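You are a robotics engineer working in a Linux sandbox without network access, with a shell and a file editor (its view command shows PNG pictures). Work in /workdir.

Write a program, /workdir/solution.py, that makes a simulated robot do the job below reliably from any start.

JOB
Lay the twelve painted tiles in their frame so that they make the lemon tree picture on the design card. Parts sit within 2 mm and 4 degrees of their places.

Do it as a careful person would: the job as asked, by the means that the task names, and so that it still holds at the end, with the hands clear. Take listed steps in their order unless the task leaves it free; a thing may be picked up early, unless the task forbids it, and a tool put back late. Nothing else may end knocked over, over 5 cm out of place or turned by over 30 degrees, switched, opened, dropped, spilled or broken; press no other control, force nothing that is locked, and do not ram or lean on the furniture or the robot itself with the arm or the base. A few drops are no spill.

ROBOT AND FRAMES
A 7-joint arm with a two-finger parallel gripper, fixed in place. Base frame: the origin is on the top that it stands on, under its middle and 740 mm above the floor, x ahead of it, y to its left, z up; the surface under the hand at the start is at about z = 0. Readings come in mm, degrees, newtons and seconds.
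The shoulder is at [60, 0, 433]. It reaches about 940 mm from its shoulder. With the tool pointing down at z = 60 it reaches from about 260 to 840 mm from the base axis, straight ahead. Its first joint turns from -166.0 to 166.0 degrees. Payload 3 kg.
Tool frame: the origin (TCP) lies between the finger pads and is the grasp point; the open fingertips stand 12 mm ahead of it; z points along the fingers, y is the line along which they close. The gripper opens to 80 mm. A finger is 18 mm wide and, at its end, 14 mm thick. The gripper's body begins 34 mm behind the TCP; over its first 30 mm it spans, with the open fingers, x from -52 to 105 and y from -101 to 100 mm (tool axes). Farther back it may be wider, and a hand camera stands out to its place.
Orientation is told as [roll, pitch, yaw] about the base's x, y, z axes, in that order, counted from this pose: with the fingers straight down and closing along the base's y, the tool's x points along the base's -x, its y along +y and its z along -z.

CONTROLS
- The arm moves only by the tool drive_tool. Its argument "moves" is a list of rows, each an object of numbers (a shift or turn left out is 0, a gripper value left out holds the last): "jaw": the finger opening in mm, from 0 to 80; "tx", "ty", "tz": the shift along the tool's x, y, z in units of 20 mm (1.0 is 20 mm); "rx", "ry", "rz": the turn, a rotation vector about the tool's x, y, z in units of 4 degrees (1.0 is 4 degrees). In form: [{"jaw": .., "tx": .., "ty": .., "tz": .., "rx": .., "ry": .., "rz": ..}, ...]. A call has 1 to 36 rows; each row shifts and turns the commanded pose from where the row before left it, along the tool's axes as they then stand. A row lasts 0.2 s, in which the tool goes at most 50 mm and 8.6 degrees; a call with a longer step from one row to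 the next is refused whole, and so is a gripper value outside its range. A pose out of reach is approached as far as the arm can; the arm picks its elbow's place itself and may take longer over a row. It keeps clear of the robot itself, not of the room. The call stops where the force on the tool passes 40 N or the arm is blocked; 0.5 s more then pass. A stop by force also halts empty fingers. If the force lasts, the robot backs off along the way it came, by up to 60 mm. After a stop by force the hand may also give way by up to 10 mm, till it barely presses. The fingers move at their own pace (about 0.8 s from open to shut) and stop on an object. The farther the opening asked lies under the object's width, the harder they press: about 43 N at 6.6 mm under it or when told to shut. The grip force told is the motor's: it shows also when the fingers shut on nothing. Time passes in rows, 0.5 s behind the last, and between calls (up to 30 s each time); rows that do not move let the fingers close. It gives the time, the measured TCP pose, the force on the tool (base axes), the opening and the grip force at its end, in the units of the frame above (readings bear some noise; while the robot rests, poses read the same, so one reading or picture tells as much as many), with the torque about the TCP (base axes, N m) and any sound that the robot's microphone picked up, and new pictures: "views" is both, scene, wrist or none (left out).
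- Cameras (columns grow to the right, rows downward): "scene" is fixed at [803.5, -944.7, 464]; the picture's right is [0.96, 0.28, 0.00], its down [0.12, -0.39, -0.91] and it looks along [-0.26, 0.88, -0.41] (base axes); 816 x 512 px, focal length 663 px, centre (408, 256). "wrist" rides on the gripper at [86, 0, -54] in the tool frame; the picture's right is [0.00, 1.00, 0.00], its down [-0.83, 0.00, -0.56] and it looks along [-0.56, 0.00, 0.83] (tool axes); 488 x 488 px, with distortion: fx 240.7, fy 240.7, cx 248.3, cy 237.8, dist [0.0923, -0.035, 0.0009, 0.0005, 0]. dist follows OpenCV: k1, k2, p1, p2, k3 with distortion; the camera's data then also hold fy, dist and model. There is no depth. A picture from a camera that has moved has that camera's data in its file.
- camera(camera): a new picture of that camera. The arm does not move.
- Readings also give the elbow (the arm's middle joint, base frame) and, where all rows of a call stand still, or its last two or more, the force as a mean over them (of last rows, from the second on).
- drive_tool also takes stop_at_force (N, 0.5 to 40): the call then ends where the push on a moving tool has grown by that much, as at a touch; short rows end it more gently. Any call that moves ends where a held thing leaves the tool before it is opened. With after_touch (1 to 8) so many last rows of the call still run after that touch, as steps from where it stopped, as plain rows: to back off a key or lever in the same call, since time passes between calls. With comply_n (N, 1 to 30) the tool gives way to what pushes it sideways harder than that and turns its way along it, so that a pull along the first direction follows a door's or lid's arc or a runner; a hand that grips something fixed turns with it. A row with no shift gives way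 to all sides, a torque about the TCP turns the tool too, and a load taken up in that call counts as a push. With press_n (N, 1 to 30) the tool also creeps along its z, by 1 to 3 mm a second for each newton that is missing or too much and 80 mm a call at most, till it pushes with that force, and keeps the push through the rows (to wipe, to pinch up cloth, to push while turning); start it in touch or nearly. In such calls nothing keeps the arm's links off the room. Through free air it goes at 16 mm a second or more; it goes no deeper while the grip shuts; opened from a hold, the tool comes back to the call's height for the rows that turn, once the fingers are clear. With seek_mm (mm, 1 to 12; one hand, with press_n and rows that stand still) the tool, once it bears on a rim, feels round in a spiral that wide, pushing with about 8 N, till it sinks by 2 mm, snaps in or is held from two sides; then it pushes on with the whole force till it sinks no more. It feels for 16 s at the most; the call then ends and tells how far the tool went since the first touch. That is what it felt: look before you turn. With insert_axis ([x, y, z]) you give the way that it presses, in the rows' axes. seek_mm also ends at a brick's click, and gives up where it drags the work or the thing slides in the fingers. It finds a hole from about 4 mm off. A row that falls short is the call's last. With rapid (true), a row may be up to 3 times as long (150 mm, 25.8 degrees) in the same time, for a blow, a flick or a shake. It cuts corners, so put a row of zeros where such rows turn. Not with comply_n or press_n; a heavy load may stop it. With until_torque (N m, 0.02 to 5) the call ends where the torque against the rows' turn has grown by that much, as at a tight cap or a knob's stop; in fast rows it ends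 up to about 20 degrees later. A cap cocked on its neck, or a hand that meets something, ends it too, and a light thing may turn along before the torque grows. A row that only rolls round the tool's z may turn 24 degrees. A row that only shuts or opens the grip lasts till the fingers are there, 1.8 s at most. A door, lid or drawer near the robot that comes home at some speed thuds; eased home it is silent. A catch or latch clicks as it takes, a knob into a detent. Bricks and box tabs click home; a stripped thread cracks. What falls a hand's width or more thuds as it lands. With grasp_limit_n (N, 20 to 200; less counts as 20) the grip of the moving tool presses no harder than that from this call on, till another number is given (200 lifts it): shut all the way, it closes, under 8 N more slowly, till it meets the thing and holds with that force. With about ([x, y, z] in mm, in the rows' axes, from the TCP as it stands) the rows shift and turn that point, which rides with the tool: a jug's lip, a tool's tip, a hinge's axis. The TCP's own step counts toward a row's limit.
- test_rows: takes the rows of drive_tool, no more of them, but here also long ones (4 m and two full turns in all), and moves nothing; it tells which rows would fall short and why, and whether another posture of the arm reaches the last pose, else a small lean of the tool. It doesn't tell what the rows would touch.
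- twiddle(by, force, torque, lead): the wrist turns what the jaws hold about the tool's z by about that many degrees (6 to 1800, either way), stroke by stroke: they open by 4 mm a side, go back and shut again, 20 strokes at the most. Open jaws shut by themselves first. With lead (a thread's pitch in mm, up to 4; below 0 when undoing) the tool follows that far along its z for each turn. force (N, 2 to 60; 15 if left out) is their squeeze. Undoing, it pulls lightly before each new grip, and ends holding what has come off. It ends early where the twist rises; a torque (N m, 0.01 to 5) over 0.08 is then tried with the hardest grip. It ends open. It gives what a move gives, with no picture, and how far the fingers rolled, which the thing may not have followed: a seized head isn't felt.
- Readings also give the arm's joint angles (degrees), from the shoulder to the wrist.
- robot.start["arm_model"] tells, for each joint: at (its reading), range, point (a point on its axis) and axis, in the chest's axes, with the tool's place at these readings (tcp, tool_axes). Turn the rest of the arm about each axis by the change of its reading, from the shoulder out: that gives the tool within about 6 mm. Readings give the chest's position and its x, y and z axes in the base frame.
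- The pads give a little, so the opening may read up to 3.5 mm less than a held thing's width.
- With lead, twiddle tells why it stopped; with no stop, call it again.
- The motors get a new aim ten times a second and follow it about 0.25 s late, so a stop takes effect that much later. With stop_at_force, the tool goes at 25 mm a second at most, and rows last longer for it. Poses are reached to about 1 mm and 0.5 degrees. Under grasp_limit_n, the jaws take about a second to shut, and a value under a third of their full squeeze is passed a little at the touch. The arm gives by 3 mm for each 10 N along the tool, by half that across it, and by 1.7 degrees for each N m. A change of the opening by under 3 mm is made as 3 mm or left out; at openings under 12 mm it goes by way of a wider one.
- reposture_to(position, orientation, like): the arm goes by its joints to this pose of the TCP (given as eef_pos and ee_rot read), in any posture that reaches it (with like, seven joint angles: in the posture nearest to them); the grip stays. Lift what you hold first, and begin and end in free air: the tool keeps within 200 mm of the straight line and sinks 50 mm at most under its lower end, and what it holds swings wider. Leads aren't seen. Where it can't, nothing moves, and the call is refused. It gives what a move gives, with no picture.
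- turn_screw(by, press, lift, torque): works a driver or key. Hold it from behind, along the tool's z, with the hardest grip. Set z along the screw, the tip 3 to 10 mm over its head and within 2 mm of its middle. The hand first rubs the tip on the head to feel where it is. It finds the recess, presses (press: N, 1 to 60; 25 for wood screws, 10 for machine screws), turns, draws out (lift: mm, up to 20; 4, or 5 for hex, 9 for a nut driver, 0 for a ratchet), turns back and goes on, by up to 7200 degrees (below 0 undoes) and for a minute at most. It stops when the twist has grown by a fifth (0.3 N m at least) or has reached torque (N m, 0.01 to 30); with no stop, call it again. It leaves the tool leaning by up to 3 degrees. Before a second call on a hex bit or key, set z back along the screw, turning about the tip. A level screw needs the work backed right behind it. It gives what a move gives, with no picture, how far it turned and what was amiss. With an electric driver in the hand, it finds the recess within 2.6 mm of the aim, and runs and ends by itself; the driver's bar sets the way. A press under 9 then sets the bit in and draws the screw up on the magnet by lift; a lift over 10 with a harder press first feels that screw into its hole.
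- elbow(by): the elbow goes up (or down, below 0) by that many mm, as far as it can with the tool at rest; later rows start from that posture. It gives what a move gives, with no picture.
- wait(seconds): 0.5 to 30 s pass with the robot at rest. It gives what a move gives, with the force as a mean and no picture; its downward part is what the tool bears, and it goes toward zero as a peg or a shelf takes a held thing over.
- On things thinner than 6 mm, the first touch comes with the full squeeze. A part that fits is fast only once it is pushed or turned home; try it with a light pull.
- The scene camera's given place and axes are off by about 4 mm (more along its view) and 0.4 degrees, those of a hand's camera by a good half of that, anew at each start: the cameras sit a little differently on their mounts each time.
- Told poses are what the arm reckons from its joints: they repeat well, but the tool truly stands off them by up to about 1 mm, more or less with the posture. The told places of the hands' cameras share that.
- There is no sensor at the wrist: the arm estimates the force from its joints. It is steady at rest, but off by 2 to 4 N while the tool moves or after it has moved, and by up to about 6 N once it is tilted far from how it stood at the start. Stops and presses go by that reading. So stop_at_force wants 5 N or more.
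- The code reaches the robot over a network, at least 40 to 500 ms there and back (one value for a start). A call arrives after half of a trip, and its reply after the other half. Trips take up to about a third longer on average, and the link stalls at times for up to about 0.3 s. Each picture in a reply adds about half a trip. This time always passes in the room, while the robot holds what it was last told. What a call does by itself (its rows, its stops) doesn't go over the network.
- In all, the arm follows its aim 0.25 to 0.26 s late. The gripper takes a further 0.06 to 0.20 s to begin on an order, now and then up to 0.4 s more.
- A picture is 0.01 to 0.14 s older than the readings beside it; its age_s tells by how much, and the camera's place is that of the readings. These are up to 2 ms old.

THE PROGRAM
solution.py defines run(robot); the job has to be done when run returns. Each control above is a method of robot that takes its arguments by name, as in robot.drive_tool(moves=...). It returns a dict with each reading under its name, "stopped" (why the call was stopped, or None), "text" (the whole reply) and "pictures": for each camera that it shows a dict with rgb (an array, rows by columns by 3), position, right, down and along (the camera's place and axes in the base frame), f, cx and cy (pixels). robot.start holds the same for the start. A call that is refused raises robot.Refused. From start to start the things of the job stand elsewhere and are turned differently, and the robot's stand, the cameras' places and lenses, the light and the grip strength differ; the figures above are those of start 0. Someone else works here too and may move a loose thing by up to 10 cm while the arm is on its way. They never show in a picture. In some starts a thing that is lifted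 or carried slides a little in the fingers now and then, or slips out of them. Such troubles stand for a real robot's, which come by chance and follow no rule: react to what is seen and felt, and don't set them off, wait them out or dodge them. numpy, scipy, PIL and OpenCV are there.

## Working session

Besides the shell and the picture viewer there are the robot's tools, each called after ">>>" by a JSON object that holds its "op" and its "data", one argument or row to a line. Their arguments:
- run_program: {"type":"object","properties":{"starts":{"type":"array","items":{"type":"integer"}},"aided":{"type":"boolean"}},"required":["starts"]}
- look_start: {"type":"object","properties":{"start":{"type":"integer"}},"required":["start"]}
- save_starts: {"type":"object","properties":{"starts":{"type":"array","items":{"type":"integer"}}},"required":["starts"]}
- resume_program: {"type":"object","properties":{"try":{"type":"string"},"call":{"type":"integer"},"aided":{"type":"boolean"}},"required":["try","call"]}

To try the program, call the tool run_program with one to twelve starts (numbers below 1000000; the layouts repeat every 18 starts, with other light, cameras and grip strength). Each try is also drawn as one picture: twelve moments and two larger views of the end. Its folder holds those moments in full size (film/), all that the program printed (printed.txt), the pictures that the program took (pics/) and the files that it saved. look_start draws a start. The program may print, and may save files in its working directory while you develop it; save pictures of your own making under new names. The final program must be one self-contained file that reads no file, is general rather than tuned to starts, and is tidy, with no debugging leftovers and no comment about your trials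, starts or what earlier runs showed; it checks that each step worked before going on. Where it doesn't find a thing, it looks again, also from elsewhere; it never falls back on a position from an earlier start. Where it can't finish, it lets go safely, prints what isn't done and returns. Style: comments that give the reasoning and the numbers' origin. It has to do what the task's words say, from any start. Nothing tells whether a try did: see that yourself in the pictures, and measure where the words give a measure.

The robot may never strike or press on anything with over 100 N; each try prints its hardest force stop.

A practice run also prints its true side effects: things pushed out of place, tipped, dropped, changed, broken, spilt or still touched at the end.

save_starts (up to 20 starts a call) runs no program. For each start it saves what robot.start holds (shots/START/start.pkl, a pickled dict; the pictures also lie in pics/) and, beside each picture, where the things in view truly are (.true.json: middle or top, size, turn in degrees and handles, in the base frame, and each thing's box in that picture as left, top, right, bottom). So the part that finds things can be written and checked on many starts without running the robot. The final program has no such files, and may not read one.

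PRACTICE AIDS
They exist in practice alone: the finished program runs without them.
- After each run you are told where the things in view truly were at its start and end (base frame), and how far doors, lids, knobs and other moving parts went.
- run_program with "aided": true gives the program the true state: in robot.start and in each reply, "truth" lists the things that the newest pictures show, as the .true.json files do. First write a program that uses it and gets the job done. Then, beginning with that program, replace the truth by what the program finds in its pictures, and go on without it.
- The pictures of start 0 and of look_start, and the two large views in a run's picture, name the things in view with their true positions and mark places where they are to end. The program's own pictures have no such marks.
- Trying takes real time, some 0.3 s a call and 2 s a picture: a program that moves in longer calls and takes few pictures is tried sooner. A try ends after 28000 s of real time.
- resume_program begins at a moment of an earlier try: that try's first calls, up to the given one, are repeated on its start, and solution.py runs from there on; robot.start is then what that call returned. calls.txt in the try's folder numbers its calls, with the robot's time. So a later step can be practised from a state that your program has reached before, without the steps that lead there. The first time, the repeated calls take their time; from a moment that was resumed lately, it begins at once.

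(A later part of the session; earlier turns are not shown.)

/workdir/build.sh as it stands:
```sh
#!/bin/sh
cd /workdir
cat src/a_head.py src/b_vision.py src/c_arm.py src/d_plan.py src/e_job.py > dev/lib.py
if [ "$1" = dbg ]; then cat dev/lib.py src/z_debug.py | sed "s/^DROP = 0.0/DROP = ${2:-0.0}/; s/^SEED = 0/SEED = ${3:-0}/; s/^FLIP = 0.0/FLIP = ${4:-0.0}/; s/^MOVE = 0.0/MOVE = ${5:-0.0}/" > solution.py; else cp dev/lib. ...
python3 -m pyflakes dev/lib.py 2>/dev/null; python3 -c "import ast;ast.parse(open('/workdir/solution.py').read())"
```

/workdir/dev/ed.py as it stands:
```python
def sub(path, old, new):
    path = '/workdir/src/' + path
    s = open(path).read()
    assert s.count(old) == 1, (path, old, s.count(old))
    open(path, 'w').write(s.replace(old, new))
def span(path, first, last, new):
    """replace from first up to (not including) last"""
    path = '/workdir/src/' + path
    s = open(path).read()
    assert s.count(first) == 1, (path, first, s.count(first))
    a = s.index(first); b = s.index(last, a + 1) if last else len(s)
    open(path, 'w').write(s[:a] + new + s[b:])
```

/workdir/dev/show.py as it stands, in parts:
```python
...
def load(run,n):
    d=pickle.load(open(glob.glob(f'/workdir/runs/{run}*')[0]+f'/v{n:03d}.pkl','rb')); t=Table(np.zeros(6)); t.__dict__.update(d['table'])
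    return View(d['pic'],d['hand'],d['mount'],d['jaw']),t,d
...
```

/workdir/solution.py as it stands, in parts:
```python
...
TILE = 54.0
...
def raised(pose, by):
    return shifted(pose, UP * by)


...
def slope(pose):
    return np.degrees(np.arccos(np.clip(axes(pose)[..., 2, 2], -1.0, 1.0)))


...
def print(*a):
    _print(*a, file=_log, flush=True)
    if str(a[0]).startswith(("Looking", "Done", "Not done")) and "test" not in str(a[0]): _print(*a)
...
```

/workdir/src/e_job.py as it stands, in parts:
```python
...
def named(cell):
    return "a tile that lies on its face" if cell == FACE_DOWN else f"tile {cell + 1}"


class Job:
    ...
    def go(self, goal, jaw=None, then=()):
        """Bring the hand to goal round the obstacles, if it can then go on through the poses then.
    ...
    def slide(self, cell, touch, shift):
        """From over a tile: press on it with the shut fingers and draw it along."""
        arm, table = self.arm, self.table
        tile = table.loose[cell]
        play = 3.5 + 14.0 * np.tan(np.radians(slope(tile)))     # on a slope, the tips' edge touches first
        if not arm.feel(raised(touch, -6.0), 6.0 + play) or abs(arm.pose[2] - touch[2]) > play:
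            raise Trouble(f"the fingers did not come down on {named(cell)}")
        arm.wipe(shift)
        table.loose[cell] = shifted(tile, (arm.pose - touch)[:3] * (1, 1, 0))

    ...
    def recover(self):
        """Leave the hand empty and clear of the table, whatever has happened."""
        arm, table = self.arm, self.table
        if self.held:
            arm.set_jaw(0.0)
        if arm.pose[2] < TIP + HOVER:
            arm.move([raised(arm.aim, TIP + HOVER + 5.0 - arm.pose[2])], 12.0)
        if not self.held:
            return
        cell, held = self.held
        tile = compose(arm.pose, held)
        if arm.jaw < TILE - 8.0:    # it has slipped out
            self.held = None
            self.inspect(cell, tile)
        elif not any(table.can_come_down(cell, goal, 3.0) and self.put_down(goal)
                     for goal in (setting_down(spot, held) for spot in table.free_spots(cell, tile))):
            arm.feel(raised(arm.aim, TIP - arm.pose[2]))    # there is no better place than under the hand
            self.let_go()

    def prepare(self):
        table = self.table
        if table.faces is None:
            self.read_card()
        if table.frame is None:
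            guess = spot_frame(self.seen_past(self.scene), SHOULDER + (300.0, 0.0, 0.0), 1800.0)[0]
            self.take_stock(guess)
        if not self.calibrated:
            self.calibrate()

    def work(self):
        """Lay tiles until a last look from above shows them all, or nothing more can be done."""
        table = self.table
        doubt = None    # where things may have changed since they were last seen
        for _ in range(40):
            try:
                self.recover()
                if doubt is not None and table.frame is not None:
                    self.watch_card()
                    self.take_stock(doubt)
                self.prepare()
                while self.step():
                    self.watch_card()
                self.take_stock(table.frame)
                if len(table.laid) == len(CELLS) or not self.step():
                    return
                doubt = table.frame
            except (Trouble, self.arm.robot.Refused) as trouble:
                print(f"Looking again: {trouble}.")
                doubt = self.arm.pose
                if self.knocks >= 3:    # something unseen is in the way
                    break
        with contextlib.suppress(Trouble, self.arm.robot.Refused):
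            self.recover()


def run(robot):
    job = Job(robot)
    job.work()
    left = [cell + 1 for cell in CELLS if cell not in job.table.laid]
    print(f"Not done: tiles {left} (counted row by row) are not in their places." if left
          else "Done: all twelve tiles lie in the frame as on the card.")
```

```bash
cd /workdir; head -70 runs/040_start58/log.txt | cut -c1-260
```

```text
    [469s] look 1 at [469.9 145.7 298.   -0.1  -0.4 -14.9] q [ 20  -7   0 149   0  38  35]
  [469s] find_frame [] True [ 512.3  122.6   18.    -0.    -0.  -138.6]
  [469s] search_tiles [] None [5, 11]
    [478s] look 2 at [630.2 132.3 146.6   0.1   0.1 -14.8] q [ 14  33  -1 118   2  28  27]
  [478s] locate [0] None 
  [478s] inspect [0] None (8, {2: array([-14. ,   3. ,   5.5,   0.3,  -0.8,   2. ])})
    [482s] look 3 at [499.5  22.5 147.5   0.1   0.    0. ] q [  2  18   1 147  -1  14   3]
  [482s] locate [3] [477.7  12.8  28.5   2.3  -7.8 220.6] ASTRAY
    [487s] look 4 at [477.7  13.2  79.5  -0.1   0.   40.3] q [ -4  30   2 147 -17   3 -25]
  [487s] find_frame [] True [ 513.   121.9   18.3    0.    -0.1 -138.5]
  [487s] locate [3] [477.7  12.   31.    0.6 -11.1 221. ] ASTRAY
  [487s] inspect [3] None (7, {2: array([-13.8,   1.9,   5.2,   0.3,  -0.8,   1.9]), 3: array([ 12.2,   0.9,   5.7,   0.6, -11. ,  -0.5])})
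    [490s] look 5 at [459.9  72.7 147.2   0.3   0.3  30.1] q [  1  16   7 153  -9  12 -13]
  [490s] locate [7] None 
  [490s] inspect [7] None (6, {2: array([-13.8,   1.9,   5.2,   0.3,  -0.8,   1.9]), 3: array([ 12.2,   0.9,   5.7,   0.6, -11. ,  -0.5])})
    [493s] look 6 at [551.7 231.3 146.8   0.    0.   30.1] q [ 16  29   8 127 -10  24   2]
  [493s] locate [8] None 
  [493s] inspect [8] None (5, {2: array([-13.8,   1.9,   5.2,   0.3,  -0.8,   1.9]), 3: array([ 12.2,   0.9,   5.7,   0.6, -11. ,  -0.5])})
    [498s] look 7 at [551.9  77.6 147.7  -0.3   0.   44.9] q [ -2  24  10 136 -12  20 -27]
  [498s] locate [2] None 
  [498s] inspect [2] None (5, {3: array([ 12.2,   0.9,   5.7,   0.6, -11. ,  -0.5])})
  [498s] search_tiles [] None [0, 5, 7, 8, 11]
    [516s] look 8 at [ 354.2 -264.8  298.2    0.1   -0.2  134.7] q [ -39  -13   -3  156   -1   38 -176]
  [516s] find_frame [] True [ 513.7  123.5   17.3    0.     0.2 -138.8]
  [516s] search_tiles [] None [7, 8, 11]
  [522s] unwind [] None [ -21.  -13.   -5.  142.   -2.   51. -175.]
  [528s] unwind [] None [-28. -13.   2. 142.   1.  51. -46.]
    [533s] look 9 at [677.5 385.7 298.8  -0.1   0.   59.7] q [ 15  42  23  79 -18  62 -19]
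  [533s] find_frame [] False [ 513.7  123.5   17.3    0.     0.2 -138.8]
  [533s] search_tiles [] None [8]
    [540s] look 10 at [385.7 184.1 297.9  -0.1  -0.3 135.1] q [   0  -20   32  159   17   39 -118]
  [540s] find_frame [] True [ 511.9  123.4   17.8    0.    -0.  -138.5]
  [540s] search_tiles [] None []
  [551s] feel [] True ('slide', 'off', array([ 0.7, -1.1,  7.9, -0.2,  0.1, -0. ]), 'held', None)
  [555s] wipe [] None (array([10.3, 13. ,  0. ]), array([496.7,  34.5,  87.7,  -0.1,   0. ,   2.9]), [0.6, -0.2, -2.5])
    [557s] look 11 at [503.1  24.7 146.6  -0.1  -0.1   0.2] q [ -7  19   8 146 -11  15  11]
  [557s] locate [3] [485.4  21.9  24.4   0.3   0.8 221.3] ('SEAT', array([ 0.1,  0.5, -0.3,  0.3,  0.8, -0.2]))
    [561s] look 12 at [485.8  22.   79.6   0.1   0.2  41.2] q [ -9  31   6 144 -30   6 -15]
  [561s] find_frame [] True [ 513.   122.1   18.2    0.     0.1 -138.7]
  [561s] locate [3] [487.   22.8  23.1   0.1   0.9 221.3] ('SEAT', array([-1.9, -0.6, -1.6,  0.1,  0.8, -0.1]))
  [561s] inspect [3] None (6, {})
    [565s] look 13 at [350.3 248.9  65.5   0.    0.1  86.8] q [ 33  32  -2 149 -44  -1 -11]
  [565s] locate [8] [351.7 248.   13.3  -0.1  -0.5 177.1] 
  [569s] feel [] False ('take', 'off', array([-0.2,  0.5, -0.4,  0. ,  0. ,  0.2]), 'held', None)
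  [572s] take [8] True (53.1, array([  0. ,   0. ,   8.3,   0. ,   0. , 270. ]))
    [575s] look 14 at [507.3 260.2  66.5  -0.2  -0.2 131.2] q [  2  43  22 125 -46  20 -68]
  [575s] find_frame [] True [ 513.4  122.4   17.7   -0.1   -0.1 -138. ]
  [580s] feel [] True ('put_in', 'off', array([-0. , -0.1,  7. ,  0.2,  0.1,  0.1]), 'held', array([ 0.3, -0.3, -8. ,  0. ,  0. , 89.9]))
    [584s] look 15 at [539.4 223.5  82.4   0.2   0.1 132.2] q [ -4  42  24 124 -44  23 -76]
  [584s] locate [8] [ 537.8  224.3   23.3   -0.5    0.7 -138.5] ('SEAT', array([ 0.7, -1.3, -1. , -0.4,  0.8, -0.5]))
    [588s] look 16 at [ 474.2 -114.2   64.7   -0.1   -0.3  110.1] q [-35  35  10 140 -48   8 -89]
  [588s] locate [2] [ 476.2 -115.6   12.5   -0.1   -0.8   20.6] 
  [592s] feel [] False ('take', 'off', array([ 0.2, -0.5,  0.4,  0.1,  0.2, -0. ]), 'held', None)
  [595s] take [2] True (53.1, array([ 0. ,  0. ,  8.3,  0. ,  0. , 90. ]))
    [601s] look 17 at [564.9  22.6  66.5  -0.1   0.2 -47.7] q [ 12  38  -6 130  18  13  37]
  [601s] find_frame [] True [ 512.2  122.2   17.8    0.1    0.2 -138.6]
  [607s] feel [] True ('put_in', 'off', array([ 0.2, -0. ,  6. ,  0. ,  0.2, -0.1]), 'held', array([  1.2,  -0.4,  -8.7,   0. ,   0. , -89.8]))
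    [610s] look 18 at [528.   60.8  81.7   0.2  -0.1 -48.8] q [ 17  33  -6 137  20  10  41]
  [610s] locate [2] [ 528.5   59.8   24.8   -0.5    0.3 -138.7] ('SEAT', array([ 0.1, -0.4,  0.4, -0.5,  0.1, -0.1]))
    [614s] look 19 at [ 351.5 -238.4   66.7    0.4   -0.2  -80.3] q [-38  31   3 152  23  -4  22]
  [614s] locate [0] [ 351.5 -239.8   12.9   -0.1   -0.1    9.7] 
  [618s] feel [] False ('take', 'off', array([-0.1, -0.3, -0.6, -0.1,  0. , -0. ]), 'held', None)
  [622s] take [0] True (53.1, array([  0. ,   0. ,   8.3,   0. ,   0. , 270. ]))
    STOP stopped in row 25: the held thing left the tool; the commanded pose is now  [538.8  95.4  64.6  -0.2   0.4  91.3] [-0.6, 0.4, -1.9]
Looking again: a move was stopped.
    [630s] look 20 at [538.  109.9 146.6  -0.1   0.3  90.1] q [-12  25  21 137 -26  21 -58]
  [630s] locate [0] [528.1  73.7  36.6   0.3   0.4 170. ] ASTRAY
    [633s] look 21 at [528.4  74.6  79.9   0.3   0.   80.3] q [ -7  34  11 136 -30  12 -49]
  [633s] find_frame [] True [ 512.5  122.8   17.8   -0.1   -0.1 -138.6]
  [633s] locate [0] [528.9  74.1  37.1  -0.1  -0.7 170.3] ASTRAY
```

```bash
cd /workdir; grep -nE "STOP|SHORT|REFUSED|slide" runs/040_start58/log.txt | cut -c1-220; cat runs/040_start58/printed.txt; head -3 runs/040_start58/calls.txt; wc -l runs/040_start58/calls.txt; grep -n "feel" runs/040_start58/log.txt | grep -c True
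```

```text
34:  [551s] feel [] True ('slide', 'off', array([ 0.7, -1.1,  7.9, -0.2,  0.1, -0. ]), 'held', None)
64:    STOP stopped in row 25: the held thing left the tool; the commanded pose is now  [538.8  95.4  64.6  -0.2   0.4  91.3] [-0.6, 0.4, -1.9]
91:  [693s] feel [] True ('slide', 'off', array([-1.5,  0.5,  6.9, -0.3,  0.1, -0.3]), 'held', None)
103:  [731s] feel [] True ('slide', 'off', array([ 1.2,  0.2,  7.4,  0.2, -0.1, -0.2]), 'held', None)
104:    SHORT [745.7 314.4  79.    0.7 -25.9  20. ] [742.4 313.9  71.2   0.9 -25.4  19.9] [ 24.  62.   0.  88. -10.   5.  13.] time: 736.0
119:    STOP stopped in row 11: the held thing left the tool; the commanded pose is now  [613.  217.   66.    0.3  -0.1  38.8] [1.3, -1.2, -0.9]
137:  [792s] feel [] True ('slide', 'off', array([ 1. ,  0. ,  8.2,  0. , -0.2, -0. ]), 'held', None)
138:    SHORT [629.  499.1  78.8   0.3 -15.4  37.2] [627.9 499.2  70.7   0.6 -15.3  37.1] [ 37.  63.   5.  80. -11.  22.  11.] time: 796.5
Looking again: a move was stopped.
Looking again: a move was stopped.
Done {1, 2, 4, 5, 6, 0, 8, 9, 10, 3, 7, 11}
1 0.5 s test_rows
2 3.1 s drive_tool
3 3.9 s drive_tool
528 runs/040_start58/calls.txt
11
```

View /workdir/runs/040_start58/film.png

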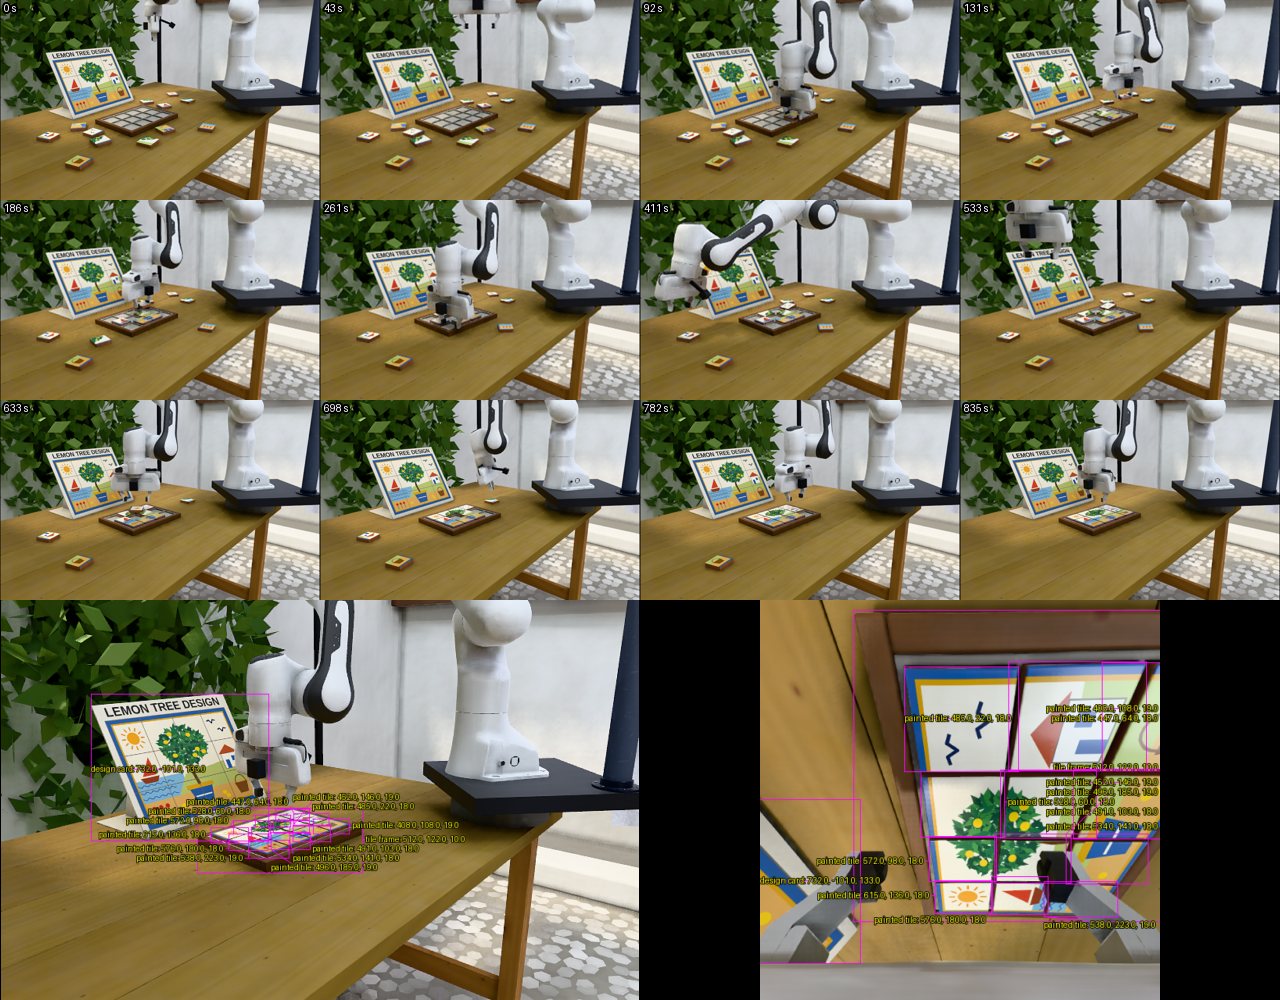

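```bash
cd /workdir/dev; python3 - <<'E'
from ed import *
f='../src/e_job.py'
sub(f,'''        play = 3.5 + 14.0 * np.tan(np.radians(slope(tile)))     # on a slope, the tips' edge touches first
''','''        # On a slope, a corner of the fingertips touches first, 17 mm from their middle.
        play = 4.5 + 17.0 * np.tan(np.radians(slope(tile)))
''')
sub(f,'''        if arm.jaw < TILE - 8.0:    # it has slipped out
            self.held = None
''','''        if arm.jaw < TILE - 8.0:
            print(f"The fingers have lost {named(cell)}.")
            self.held = None
''')
sub(f,'''    def prepare(self):
        table = self.table
''','''    def withdraw(self):
        """End with the hand empty and well above the work."""
        with contextlib.suppress(Trouble, self.arm.robot.Refused):
            self.recover()
            for height in (250.0, 200.0, 150.0):
                if self.arm.pose[2] > height or self.go(raised(self.arm.aim, height - self.arm.aim[2])):
                    break

    def prepare(self):
        """Read the card, find the frame and calibrate the camera, as far as that is still to do."""
        table = self.table
''')
sub(f,'''                if self.knocks >= 3:    # something unseen is in the way
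                    break
        with contextlib.suppress(Trouble, self.arm.robot.Refused):
            self.recover()
''','''                if self.knocks >= 3:    # something unseen is in the way
                    return
''')
sub(f,'''    job.work()
    left''','''    job.work()
    job.withdraw()
    left''')
E
cd ..; ./build.sh; awk 'length>120' solution.py; tail -62 solution.py; md5sum solution.py
```

```text
            return
        cell, held = self.held
        tile = compose(arm.pose, held)
        if arm.jaw < TILE - 8.0:
            print(f"The fingers have lost {named(cell)}.")
            self.held = None
            self.inspect(cell, tile)
        elif not any(table.can_come_down(cell, goal, 3.0) and self.put_down(goal)
                     for goal in (setting_down(spot, held) for spot in table.free_spots(cell, tile))):
            arm.feel(raised(arm.aim, TIP - arm.pose[2]))    # there is no better place than under the hand
            self.let_go()

    def withdraw(self):
        """End with the hand empty and well above the work."""
        with contextlib.suppress(Trouble, self.arm.robot.Refused):
            self.recover()
            for height in (250.0, 200.0, 150.0):
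                if self.arm.pose[2] > height or self.go(raised(self.arm.aim, height - self.arm.aim[2])):
                    break

    def prepare(self):
        """Read the card, find the frame and calibrate the camera, as far as that is still to do."""
        table = self.table
        if table.faces is None:
            self.read_card()
        if table.frame is None:
            guess = spot_frame(self.seen_past(self.scene), SHOULDER + (300.0, 0.0, 0.0), 1800.0)[0]
            self.take_stock(guess)
        if not self.calibrated:
            self.calibrate()

    def work(self):
        """Lay tiles until a last look from above shows them all, or nothing more can be done."""
        table = self.table
        doubt = None    # where things may have changed since they were last seen
        for _ in range(40):
            try:
                self.recover()
                if doubt is not None and table.frame is not None:
                    self.watch_card()
                    self.take_stock(doubt)
                self.prepare()
                while self.step():
                    self.watch_card()
                self.take_stock(table.frame)
                if len(table.laid) == len(CELLS) or not self.step():
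                    return
                doubt = table.frame
            except (Trouble, self.arm.robot.Refused) as trouble:
                print(f"Looking again: {trouble}.")
                doubt = self.arm.pose
                if self.knocks >= 3:    # something unseen is in the way
                    return


def run(robot):
    job = Job(robot)
    job.work()
    job.withdraw()
    left = [cell + 1 for cell in CELLS if cell not in job.table.laid]
    print(f"Not done: tiles {left} (counted row by row) are not in their places." if left
          else "Done: all twelve tiles lie in the frame as on the card.")
951c74e2a141ea181d40ae8850023c20  solution.py
```

>>> {"op": "run_program", "data": {
  "starts": [60,61,62,63,64,65,66,67,68,69,70,71]
}}

```text
start 60: the program ran to its end; ended at 506 s after 242 calls; force stops 0; side effects: none; picture: runs/041_start60/film.png
truly, at the start (base frame, mm): tile frame middle [467.0, -73.0, 10.0], turned 51.0 degrees; painted tile middle [601.0, -203.0, 6.0], turned 99.0 degrees; painted tile middle [190.0, -17.0, 6.0], turned -30.0 degrees; painted tile middle [765.0, -126.0, 6.0], turned 114.0 degrees; painted tile middle [284.0, 257.0, 6.0], turned 36.0 degrees; painted tile middle [621.0, -476.0, 6.0], turned -98.0 degrees; painted tile middle [408.0, -439.0, 6.0], turned 29.0 degrees; painted tile middle [271.0, -165.0, 6.0], turned 11.0 degrees; painted tile middle [359.0, 177.0, 6.0], turned 47.0 degrees; painted tile middle [334.0, -269.0, 7.0], turned 175.0 degrees; painted tile middle [373.0, 72.0, 7.0], turned 25.0 degrees; painted tile middle [604.0, -323.0, 7.0], turned -41.0 degrees; painted tile middle [279.0, 132.0, 7.0], turned -75.0 degrees; design card middle [640.0, 160.0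, 133.0], turned -48.0 degrees
truly, at the end (base frame, mm): tile frame middle [467.0, -73.0, 10.0], turned 51.0 degrees; painted tile middle [567.0, -43.0, 18.0], turned -129.0 degrees; painted tile middle [530.0, -87.0, 18.0], turned -129.0 degrees; painted tile middle [493.0, -132.0, 18.0], turned -130.0 degrees; painted tile middle [457.0, -177.0, 18.0], turned -129.0 degrees; painted tile middle [522.0, -5.0, 18.0], turned -129.0 degrees; painted tile middle [485.0, -50.0, 18.0], turned -130.0 degrees; painted tile middle [448.0, -95.0, 18.0], turned -130.0 degrees; painted tile middle [411.0, -140.0, 18.0], turned -130.0 degrees; painted tile middle [477.0, 31.0, 19.0], turned -129.0 degrees; painted tile middle [440.0, -14.0, 19.0], turned -129.0 degrees; painted tile middle [403.0, -58.0, 19.0], turned -129.0 degrees; painted tile middle [367.0, -103.0, 19.0], turned -129.0 degrees; design card middle [640.0, 160.0, 133.0], turned -48.0 degrees
Done: all twelve tiles lie in the frame as on the card.

start 61: the program ran to its end; ended at 633 s after 336 calls; force stops 0; side effects: none; picture: runs/041_start61/film.png
truly, at the start (base frame, mm): tile frame middle [303.0, -298.0, 10.0], turned -121.0 degrees; painted tile middle [542.0, -133.0, 6.0], turned -52.0 degrees; painted tile middle [116.0, -164.0, 6.0], turned -69.0 degrees; painted tile middle [749.0, -318.0, 6.0], turned -97.0 degrees; painted tile middle [224.0, 208.0, 6.0], turned -16.0 degrees; painted tile middle [754.0, -165.0, 6.0], turned 40.0 degrees; painted tile middle [377.0, -535.0, 6.0], turned -20.0 degrees; painted tile middle [340.0, -2.0, 6.0], turned -143.0 degrees; painted tile middle [407.0, 185.0, 6.0], turned -14.0 degrees; painted tile middle [681.0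, -438.0, 7.0], turned -126.0 degrees; painted tile middle [273.0, 122.0, 7.0], turned 64.0 degrees; painted tile middle [628.0, -256.0, 7.0], turned 10.0 degrees; painted tile middle [436.0, -30.0, 7.0], turned 147.0 degrees
truly, at the end (base frame, mm): tile frame middle [303.0, -298.0, 10.0], turned -121.0 degrees; painted tile middle [398.0, -253.0, 18.0], turned -121.0 degrees; painted tile middle [368.0, -303.0, 18.0], turned -121.0 degrees; painted tile middle [338.0, -353.0, 18.0], turned -122.0 degrees; painted tile middle [308.0, -402.0, 18.0], turned -122.0 degrees; painted tile middle [348.0, -223.0, 18.0], turned -121.0 degrees; painted tile middle [319.0, -273.0, 18.0], turned -121.0 degrees; painted tile middle [288.0, -323.0, 18.0], turned -121.0 degrees; painted tile middle [258.0, -372.0, 18.0], turned -121.0 degrees; painted tile middle [299.0, -193.0, 19.0], turned -121.0 degrees; painted tile middle [269.0, -243.0, 19.0], turned -121.0 degrees; painted tile middle [238.0, -293.0, 19.0], turned -121.0 degrees; painted tile middle [209.0, -342.0, 19.0], turned -121.0 degrees
Looking again: tile 7 did not come up.
The fingers have lost tile 7.
Looking again: tile 9 did not come up.
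The fingers have lost tile 9.
Looking again: a move was stopped.
The fingers have lost tile 5.
Looking again: tile 5 is not where it was.
Done: all twelve tiles lie in the frame as on the card.

start 62: the program ran to its end; ended at 528 s after 251 calls; force stops 0; side effects: none; picture: runs/041_start62/film.png
truly, at the start (base frame, mm): tile frame middle [360.0, 297.0, 10.0], turned -12.0 degrees; painted tile middle [420.0, 70.0, 6.0], turned -98.0 degrees; painted tile middle [188.0, 106.0, 6.0], turned 87.0 degrees; painted tile middle [561.0, 136.0, 6.0], turned 93.0 degrees; painted tile middle [147.0, 262.0, 6.0], turned -175.0 degrees; painted tile middle [704.0, 393.0, 6.0], turned -134.0 degrees; painted tile middle [682.0, 291.0, 6.0], turned 107.0 degrees; painted tile middle [-28.0, 380.0, 6.0], turned -27.0 degrees; painted tile middle [-65.0, 271.0, 6.0], turned 82.0 degrees; painted tile middle [674.0, 204.0, 7.0], turned -115.0 degrees; painted tile middle [147.0, 377.0, 7.0], turned -68.0 degrees; painted tile middle [586.0, 368.0, 7.0], turned -86.0 degrees; painted tile middle [51.0, 264.0, 7.0], turned 19.0 degrees
truly, at the end (base frame, mm): tile frame middle [360.0, 297.0, 10.0], turned -12.0 degrees; painted tile middle [288.0, 372.0, 18.0], turned -12.0 degrees; painted tile middle [344.0, 360.0, 18.0], turned -13.0 degrees; painted tile middle [401.0, 347.0, 18.0], turned -12.0 degrees; painted tile middle [458.0, 334.0, 18.0], turned -13.0 degrees; painted tile middle [276.0, 316.0, 18.0], turned -12.0 degrees; painted tile middle [332.0, 303.0, 18.0], turned -12.0 degrees; painted tile middle [388.0, 290.0, 18.0], turned -12.0 degrees; painted tile middle [445.0, 278.0, 18.0], turned -12.0 degrees; painted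 tile middle [263.0, 259.0, 19.0], turned -12.0 degrees; painted tile middle [319.0, 246.0, 19.0], turned -12.0 degrees; painted tile middle [376.0, 233.0, 19.0], turned -12.0 degrees; painted tile middle [433.0, 221.0, 19.0], turned -12.0 degrees; design card middle [331.0, 557.0, 133.0], turned 3.0 degrees
Done: all twelve tiles lie in the frame as on the card.

start 63: the program ran to its end; ended at 600 s after 329 calls; force stops 0; side effects: none; picture: runs/041_start63/film.png
truly, at the start (base frame, mm): tile frame middle [288.0, -364.0, 10.0], turned -85.0 degrees; painted tile middle [241.0, -652.0, 6.0], turned 31.0 degrees; painted tile middle [177.0, -79.0, 6.0], turned -77.0 degrees; painted tile middle [119.0, -716.0, 6.0], turned 89.0 degrees; painted tile middle [80.0, -201.0, 6.0], turned -77.0 degrees; painted tile middle [105.0, -324.0, 6.0], turned -177.0 degrees; painted tile middle [330.0, -698.0, 6.0], turned 154.0 degrees; painted tile middle [181.0, -160.0, 6.0], turned -16.0 degrees; painted tile middle [364.0, -170.0, 6.0], turned 86.0 degrees; painted tile middle [94.0, -629.0, 7.0], turned 165.0 degrees; painted tile middle [522.0, -152.0, 7.0], turned -99.0 degrees; painted tile middle [464.0, -700.0, 7.0], turned -41.0 degrees; painted tile middle [372.0, -88.0, 7.0], turned -94.0 degrees; design card middle [542.0, -429.0, 133.0], turned -91.0 degrees
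truly, at the end (base frame, mm): tile frame middle [288.0, -364.0, 10.0], turned -85.0 degrees; painted tile middle [339.0, -272.0, 18.0], turned -85.0 degrees; painted tile middle [344.0, -330.0, 18.0], turned -85.0 degrees; painted tile middle [349.0, -388.0, 18.0], turned -85.0 degrees; painted tile middle [353.0, -446.0, 18.0], turned -85.0 degrees; painted tile middle [282.0, -278.0, 18.0], turned -85.0 degrees; painted tile middle [286.0, -335.0, 18.0], turned -85.0 degrees; painted tile middle [291.0, -392.0, 18.0], turned -85.0 degrees; painted tile middle [295.0, -451.0, 18.0], turned -85.0 degrees; painted tile middle [223.0, -282.0, 19.0], turned -86.0 degrees; painted tile middle [229.0, -340.0, 19.0], turned -85.0 degrees; painted tile middle [233.0, -398.0, 19.0], turned -85.0 degrees; painted tile middle [238.0, -456.0, 19.0], turned -86.0 degrees; design card middle [542.0, -429.0, 133.0], turned -91.0 degrees
Looking again: a move was stopped.
The fingers have lost tile 6.
Looking again: a move was stopped.
The fingers have lost tile 4.
Looking again: a move was stopped.
The fingers have lost tile 11.
Done: all twelve tiles lie in the frame as on the card.

start 64: the program ran to its end; ended at 540 s after 305 calls; force stops 0; side effects: none; picture: runs/041_start64/film.png
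truly, at the start (base frame, mm): tile frame middle [537.0, -155.0, 10.0], turned -45.0 degrees; painted tile middle [829.0, -225.0, 6.0], turned 42.0 degrees; painted tile middle [265.0, 6.0, 6.0], turned -21.0 degrees; painted tile middle [733.0, -468.0, 6.0], turned 51.0 degrees; painted tile middle [374.0, -243.0, 6.0], turned 128.0 degrees; painted tile middle [722.0, -248.0, 6.0], turned -162.0 degrees; painted tile middle [433.0, -365.0, 6.0], turned 155.0 degrees; painted tile middle [316.0, -80.0, 6.0], turned -153.0 degrees; painted tile middle [320.0, 124.0, 6.0], turned 49.0 degrees; painted tile middle [666.0, -405.0, 7.0], turned 147.0 degrees; painted tile middle [474.0, 69.0, 7.0], turned 18.0 degrees; painted tile middle [763.0, -341.0, 7.0], turned -100.0 degrees; painted tile middle [398.0, -13.0, 7.0], turned -59.0 degrees
truly, at the end (base frame, mm): tile frame middle [537.0, -155.0, 10.0], turned -45.0 degrees; painted tile middle [677.0, -139.0, 23.0], turned -10.0 degrees; painted tile middle [557.0, -94.0, 18.0], turned -45.0 degrees; painted tile middle [599.0, -135.0, 18.0], turned -45.0 degrees; painted tile middle [640.0, -176.0, 18.0], turned -45.0 degrees; painted tile middle [476.0, -94.0, 18.0], turned -45.0 degrees; painted tile middle [517.0, -135.0, 18.0], turned -45.0 degrees; painted tile middle [558.0, -175.0, 18.0], turned -45.0 degrees; painted tile middle [599.0, -217.0, 18.0], turned -45.0 degrees; painted tile middle [435.0, -135.0, 19.0], turned -45.0 degrees; painted tile middle [476.0, -175.0, 19.0], turned -45.0 degrees; painted tile middle [517.0, -217.0, 19.0], turned -45.0 degrees; painted tile middle [558.0, -258.0, 19.0], turned -45.0 degrees; design card middle [723.0, 38.0, 133.0], turned -47.0 degrees
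Looking again: tile 7 has tipped in the fingers.
Looking again: a move was stopped.
The fingers have lost tile 1.
Not done: tiles [1] (counted row by row) are not in their places.

start 65: the program ran to its end; ended at 442 s after 254 calls; force stops 1, the hardest at 40 N; side effects: none; picture: runs/041_start65/film.png
truly, at the start (base frame, mm): tile frame middle [220.0, -440.0, 10.0], turned -90.0 degrees; painted tile middle [284.0, -639.0, 6.0], turned -12.0 degrees; painted tile middle [102.0, -243.0, 6.0], turned -73.0 degrees; painted tile middle [338.0, -737.0, 6.0], turned -19.0 degrees; painted tile middle [195.0, -225.0, 6.0], turned 19.0 degrees; painted tile middle [63.0, -619.0, 6.0], turned 67.0 degrees; painted tile middle [253.0, -783.0, 6.0], turned -170.0 degrees; painted tile middle [15.0, -340.0, 6.0], turned -61.0 degrees; painted tile middle [424.0, -162.0, 6.0], turned -120.0 degrees; painted tile middle [170.0, -667.0, 7.0], turned 164.0 degrees; painted tile middle [250.0, -2.0, 7.0], turned 86.0 degrees; painted tile middle [88.0, -760.0, 7.0], turned -138.0 degrees; painted tile middle [369.0, -336.0, 7.0], turned 6.0 degrees; design card middle [511.0, -458.0, 133.0], turned -90.0 degrees
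truly, at the end (base frame, mm): tile frame middle [220.0, -440.0, 10.0], turned -90.0 degrees; painted tile middle [278.0, -353.0, 18.0], turned -90.0 degrees; painted tile middle [278.0, -411.0, 18.0], turned -90.0 degrees; painted tile middle [278.0, -469.0, 18.0], turned -90.0 degrees; painted tile middle [277.0, -527.0, 18.0], turned -90.0 degrees; painted tile middle [220.0, -353.0, 18.0], turned -90.0 degrees; painted tile middle [219.0, -411.0, 18.0], turned -90.0 degrees; painted tile middle [220.0, -469.0, 18.0], turned -90.0 degrees; painted tile middle [220.0, -527.0, 18.0], turned -90.0 degrees; painted tile middle [162.0, -353.0, 19.0], turned -90.0 degrees; painted tile middle [162.0, -411.0, 19.0], turned -90.0 degrees; painted tile middle [162.0, -469.0, 19.0], turned -90.0 degrees; painted tile middle [162.0, -527.0, 19.0], turned -90.0 degrees; design card middle [511.0, -458.0, 133.0], turned -90.0 degrees
Done: all twelve tiles lie in the frame as on the card.

start 66: the program ran to its end; ended at 516 s after 257 calls; force stops 0; side effects: none; picture: runs/041_start66/film.png
truly, at the start (base frame, mm): tile frame middle [473.0, -1.0, 10.0], turned 45.0 degrees; painted tile middle [470.0, 225.0, 6.0], turned -42.0 degrees; painted tile middle [280.0, -255.0, 6.0], turned 55.0 degrees; painted tile middle [583.0, 363.0, 6.0], turned 174.0 degrees; painted tile middle [576.0, -219.0, 6.0], turned -21.0 degrees; painted tile middle [681.0, 73.0, 6.0], turned -134.0 degrees; painted tile middle [724.0, 171.0, 6.0], turned -57.0 degrees; painted tile middle [271.0, -100.0, 6.0], turned -152.0 degrees; painted tile middle [209.0, -197.0, 6.0], turned -174.0 degrees; painted tile middle [766.0, 325.0, 7.0], turned 51.0 degrees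; painted tile middle [261.0, 28.0, 7.0], turned -29.0 degrees; painted tile middle [605.0, 167.0, 7.0], turned -41.0 degrees; painted tile middle [368.0, -226.0, 7.0], turned 62.0 degrees; design card middle [269.0, 276.0, 133.0], turned 45.0 degrees
truly, at the end (base frame, mm): tile frame middle [473.0, -1.0, 10.0], turned 45.0 degrees; painted tile middle [371.0, -21.0, 18.0], turned 45.0 degrees; painted tile middle [412.0, 20.0, 18.0], turned 45.0 degrees; painted tile middle [453.0, 61.0, 18.0], turned 45.0 degrees; painted tile middle [494.0, 101.0, 18.0], turned 45.0 degrees; painted tile middle [411.0, -62.0, 18.0], turned 45.0 degrees; painted tile middle [453.0, -21.0, 18.0], turned 45.0 degrees; painted tile middle [494.0, 19.0, 18.0], turned 44.0 degrees; painted tile middle [536.0, 60.0, 18.0], turned 44.0 degrees; painted tile middle [452.0, -104.0, 19.0], turned 45.0 degrees; painted tile middle [493.0, -63.0, 19.0], turned 45.0 degrees; painted tile middle [534.0, -22.0, 19.0], turned 45.0 degrees; painted tile middle [576.0, 18.0, 19.0], turned 45.0 degrees; design card middle [269.0, 276.0, 133.0], turned 45.0 degrees
Done: all twelve tiles lie in the frame as on the card.

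start 67: the program ran to its end; ended at 510 s after 275 calls; force stops 0; side effects: none; picture: runs/041_start67/film.png
truly, at the start (base frame, mm): tile frame middle [435.0, 220.0, 10.0], turned 69.0 degrees; painted tile middle [822.0, 213.0, 6.0], turned -13.0 degrees; painted tile middle [57.0, 268.0, 6.0], turned 176.0 degrees; painted tile middle [774.0, 355.0, 6.0], turned -45.0 degrees; painted tile middle [232.0, 309.0, 6.0], turned 134.0 degrees; painted tile middle [635.0, 108.0, 6.0], turned -140.0 degrees; painted tile middle [735.0, 90.0, 6.0], turned 52.0 degrees; painted tile middle [206.0, 107.0, 6.0], turned -178.0 degrees; painted tile middle [191.0, 564.0, 6.0], turned 145.0 degrees; painted tile middle [675.0, 244.0, 7.0], turned -32.0 degrees; painted tile middle [224.0, 471.0, 7.0], turned 170.0 degrees; painted tile middle [630.0, 369.0, 7.0], turned -180.0 degrees; painted tile middle [136.0, 311.0, 7.0], turned 96.0 degrees
truly, at the end (base frame, mm): tile frame middle [435.0, 220.0, 10.0], turned 69.0 degrees; painted tile middle [349.0, 160.0, 18.0], turned 69.0 degrees; painted tile middle [370.0, 214.0, 18.0], turned 69.0 degrees; painted tile middle [392.0, 269.0, 18.0], turned 69.0 degrees; painted tile middle [412.0, 323.0, 18.0], turned 69.0 degrees; painted tile middle [403.0, 139.0, 18.0], turned 69.0 degrees; painted tile middle [425.0, 193.0, 18.0], turned 69.0 degrees; painted tile middle [445.0, 247.0, 18.0], turned 68.0 degrees; painted tile middle [466.0, 302.0, 18.0], turned 69.0 degrees; painted tile middle [457.0, 118.0, 19.0], turned 69.0 degrees; painted tile middle [479.0, 173.0, 19.0], turned 69.0 degrees; painted tile middle [500.0, 227.0, 19.0], turned 69.0 degrees; painted tile middle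 [520.0, 280.0, 19.0], turned 69.0 degrees
Looking again: the grip on tile 1 failed.
Done: all twelve tiles lie in the frame as on the card.

start 68: the program ran to its end; ended at 590 s after 292 calls; force stops 0; side effects: none; picture: runs/041_start68/film.png
truly, at the start (base frame, mm): tile frame middle [499.0, 347.0, 10.0], turned -5.0 degrees; painted tile middle [178.0, 7.0, 6.0], turned -33.0 degrees; painted tile middle [778.0, -3.0, 6.0], turned -13.0 degrees; painted tile middle [485.0, 49.0, 6.0], turned 172.0 degrees; painted tile middle [401.0, 158.0, 6.0], turned 87.0 degrees; painted tile middle [280.0, 178.0, 6.0], turned -129.0 degrees; painted tile middle [92.0, 296.0, 6.0], turned -153.0 degrees; painted tile middle [523.0, 172.0, 6.0], turned -134.0 degrees; painted tile middle [730.0, 219.0, 6.0], turned 16.0 degrees; painted tile middle [313.0, 51.0, 7.0], turned 170.0 degrees; painted tile middle [673.0, 100.0, 7.0], turned 72.0 degrees; painted tile middle [272.0, 343.0, 7.0], turned 70.0 degrees; painted tile middle [839.0, 190.0, 7.0], turned -86.0 degrees
truly, at the end (base frame, mm): tile frame middle [499.0, 347.0, 10.0], turned -5.0 degrees; painted tile middle [581.0, 282.0, 18.0], turned 175.0 degrees; painted tile middle [524.0, 287.0, 18.0], turned 175.0 degrees; painted tile middle [466.0, 291.0, 18.0], turned 175.0 degrees; painted tile middle [408.0, 296.0, 18.0], turned 175.0 degrees; painted tile middle [586.0, 340.0, 18.0], turned 175.0 degrees; painted tile middle [529.0, 345.0, 18.0], turned 176.0 degrees; painted tile middle [470.0, 349.0, 18.0], turned 175.0 degrees; painted tile middle [413.0, 354.0, 18.0], turned 175.0 degrees; painted tile middle [591.0, 398.0, 19.0], turned 175.0 degrees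; painted tile middle [533.0, 403.0, 19.0], turned 175.0 degrees; painted tile middle [475.0, 407.0, 19.0], turned 175.0 degrees; painted tile middle [417.0, 412.0, 19.0], turned 176.0 degrees
Done: all twelve tiles lie in the frame as on the card.

start 69: the program ran to its end; ended at 663 s after 298 calls; force stops 1, the hardest at 52 N; side effects: none; picture: runs/041_start69/film.png
truly, at the start (base frame, mm): tile frame middle [516.0, -142.0, 10.0], turned -41.0 degrees; painted tile middle [589.0, -402.0, 6.0], turned 148.0 degrees; painted tile middle [260.0, -200.0, 6.0], turned -156.0 degrees; painted tile middle [728.0, -274.0, 6.0], turned -172.0 degrees; painted tile middle [336.0, 8.0, 6.0], turned -156.0 degrees; painted tile middle [421.0, -508.0, 6.0], turned -16.0 degrees; painted tile middle [796.0, -342.0, 6.0], turned 151.0 degrees; painted tile middle [250.0, -89.0, 6.0], turned -58.0 degrees; painted tile middle [221.0, 146.0, 6.0], turned 89.0 degrees; painted tile middle [677.0, -486.0, 7.0], turned 16.0 degrees; painted tile middle [211.0, 24.0, 7.0], turned 29.0 degrees; painted tile middle [780.0, -178.0, 7.0], turned -60.0 degrees; painted tile middle [383.0, 136.0, 7.0], turned -162.0 degrees; design card middle [671.0, 49.0, 133.0], turned -45.0 degrees
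truly, at the end (base frame, mm): tile frame middle [516.0, -142.0, 10.0], turned -41.0 degrees; painted tile middle [488.0, -41.0, 18.0], turned -40.0 degrees; painted tile middle [532.0, -79.0, 18.0], turned -41.0 degrees; painted tile middle [576.0, -118.0, 18.0], turned -41.0 degrees; painted tile middle [620.0, -155.0, 18.0], turned -40.0 degrees; painted tile middle [450.0, -85.0, 18.0], turned -41.0 degrees; painted tile middle [494.0, -123.0, 18.0], turned -41.0 degrees; painted tile middle [537.0, -160.0, 18.0], turned -41.0 degrees; painted tile middle [582.0, -199.0, 18.0], turned -41.0 degrees; painted tile middle [412.0, -130.0, 19.0], turned -41.0 degrees; painted tile middle [456.0, -167.0, 19.0], turned -41.0 degrees; painted tile middle [500.0, -205.0, 19.0], turned -40.0 degrees; painted tile middle [544.0, -243.0, 19.0], turned -41.0 degrees; design card middle [671.0, 49.0, 133.0], turned -45.0 degrees
Done: all twelve tiles lie in the frame as on the card.

start 70: the program ran to its end; ended at 403 s after 227 calls; force stops 0; side effects: none; picture: runs/041_start70/film.png
truly, at the start (base frame, mm): tile frame middle [467.0, -85.0, 10.0], turned -45.0 degrees; painted tile middle [737.0, -234.0, 6.0], turned 71.0 degrees; painted tile middle [269.0, 165.0, 6.0], turned -79.0 degrees; painted tile middle [415.0, -326.0, 6.0], turned -140.0 degrees; painted tile middle [331.0, 79.0, 6.0], turned 128.0 degrees; painted tile middle [556.0, -284.0, 6.0], turned 173.0 degrees; painted tile middle [651.0, -184.0, 6.0], turned 147.0 degrees; painted tile middle [195.0, -9.0, 6.0], turned 23.0 degrees; painted tile middle [397.0, 240.0, 6.0], turned -70.0 degrees; painted tile middle [675.0, -389.0, 7.0], turned 32.0 degrees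; painted tile middle [425.0, 131.0, 7.0], turned 69.0 degrees; painted tile middle [790.0, -129.0, 7.0], turned 59.0 degrees; painted tile middle [356.0, 318.0, 7.0], turned -37.0 degrees
truly, at the end (base frame, mm): tile frame middle [467.0, -85.0, 10.0], turned -45.0 degrees; painted tile middle [446.0, 18.0, 18.0], turned -44.0 degrees; painted tile middle [487.0, -24.0, 18.0], turned -45.0 degrees; painted tile middle [528.0, -64.0, 18.0], turned -45.0 degrees; painted tile middle [569.0, -105.0, 18.0], turned -45.0 degrees; painted tile middle [405.0, -24.0, 18.0], turned -45.0 degrees; painted tile middle [446.0, -64.0, 18.0], turned -45.0 degrees; painted tile middle [487.0, -105.0, 18.0], turned -45.0 degrees; painted tile middle [528.0, -147.0, 18.0], turned -45.0 degrees; painted tile middle [364.0, -64.0, 19.0], turned -46.0 degrees; painted tile middle [405.0, -105.0, 19.0], turned -45.0 degrees; painted tile middle [445.0, -146.0, 19.0], turned -45.0 degrees; painted tile middle [487.0, -188.0, 19.0], turned -45.0 degrees; design card middle [667.0, 163.0, 133.0], turned -41.0 degrees
Done: all twelve tiles lie in the frame as on the card.

start 71: the program ran to its end; ended at 525 s after 247 calls; force stops 0; side effects: none; picture: runs/041_start71/film.png
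truly, at the start (base frame, mm): tile frame middle [452.0, -113.0, 10.0], turned -131.0 degrees; painted tile middle [671.0, -184.0, 6.0], turned -151.0 degrees; painted tile middle [420.0, 96.0, 6.0], turned -144.0 degrees; painted tile middle [547.0, -321.0, 6.0], turned 33.0 degrees; painted tile middle [297.0, 280.0, 6.0], turned 118.0 degrees; painted tile middle [610.0, -259.0, 6.0], turned 172.0 degrees; painted tile middle [725.0, -297.0, 6.0], turned 75.0 degrees; painted tile middle [210.0, -119.0, 6.0], turned -139.0 degrees; painted tile middle [350.0, 177.0, 6.0], turned -49.0 degrees; painted tile middle [456.0, -392.0, 7.0], turned 0.0 degrees; painted tile middle [333.0, 43.0, 7.0], turned -158.0 degrees; painted tile middle [749.0, -102.0, 7.0], turned 175.0 degrees; painted tile middle [256.0, 92.0, 7.0], turned -18.0 degrees; design card middle [649.0, 153.0, 133.0], turned -35.0 degrees
truly, at the end (base frame, mm): tile frame middle [452.0, -113.0, 10.0], turned -131.0 degrees; painted tile middle [351.0, -141.0, 18.0], turned 49.0 degrees; painted tile middle [388.0, -97.0, 18.0], turned 49.0 degrees; painted tile middle [426.0, -54.0, 18.0], turned 50.0 degrees; painted tile middle [465.0, -9.0, 18.0], turned 49.0 degrees; painted tile middle [395.0, -179.0, 18.0], turned 49.0 degrees; painted tile middle [433.0, -135.0, 18.0], turned 49.0 degrees; painted tile middle [470.0, -91.0, 18.0], turned 49.0 degrees; painted tile middle [508.0, -47.0, 18.0], turned 49.0 degrees; painted tile middle [439.0, -217.0, 19.0], turned 49.0 degrees; painted tile middle [476.0, -173.0, 19.0], turned 49.0 degrees; painted tile middle [515.0, -129.0, 19.0], turned 49.0 degrees; painted tile middle [552.0, -85.0, 19.0], turned 50.0 degrees; design card middle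 [649.0, 153.0, 133.0], turned -35.0 degrees
Looking again: the fingers did not come down on tile 2.
Done: all twelve tiles lie in the frame as on the card.
```

```bash
cd /workdir; cp solution.py dev/final_041.py; rm -rf src_bak7; cp -r src src_bak7; cd runs/041_start64; python3 - <<'E'
from PIL import Image, ImageDraw
import json,glob
fs=sorted(glob.glob('pics/*_wrist.png'))
print(len(fs),[f[5:8] for f in fs])
import sys
fs=fs[-int(12):]
W=Image.new('RGB',(4*366,3*330))
for i,f in enumerate(fs):
    im=Image.open(f).crop((0,0,488,440)).resize((366,330)); ImageDraw.Draw(im).text((4,4),f[5:8],fill='white'); W.paste(im,(i%4*366,i//4*330))
    print(f[5:8],[round(x) for x in json.load(open(f[:-3]+'json'))['position']],end='; ')
W.save('/workdir/dev/t.png')
E
```

```text
53 ['000', '003', '008', '013', '017', '020', '025', '028', '037', '044', '048', '057', '064', '071', '075', '084', '087', '093', '098', '107', '114', '120', '124', '132', '138', '142', '150', '156', '160', '168', '173', '183', '191', '202', '212', '219', '225', '235', '242', '248', '259', '263', '273', '277', '281', '290', '300', '307', '313', '323', '330', '336', '340']
263 [716, -269, 120]; 273 [576, -120, 201]; 277 [676, -58, 135]; 281 [643, 4, 353]; 290 [680, -69, 138]; 300 [350, -72, 115]; 307 [533, -120, 115]; 313 [498, -156, 130]; 323 [762, -455, 120]; 330 [576, -160, 122]; 336 [539, -196, 136]; 340 [465, -280, 352]; 
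```

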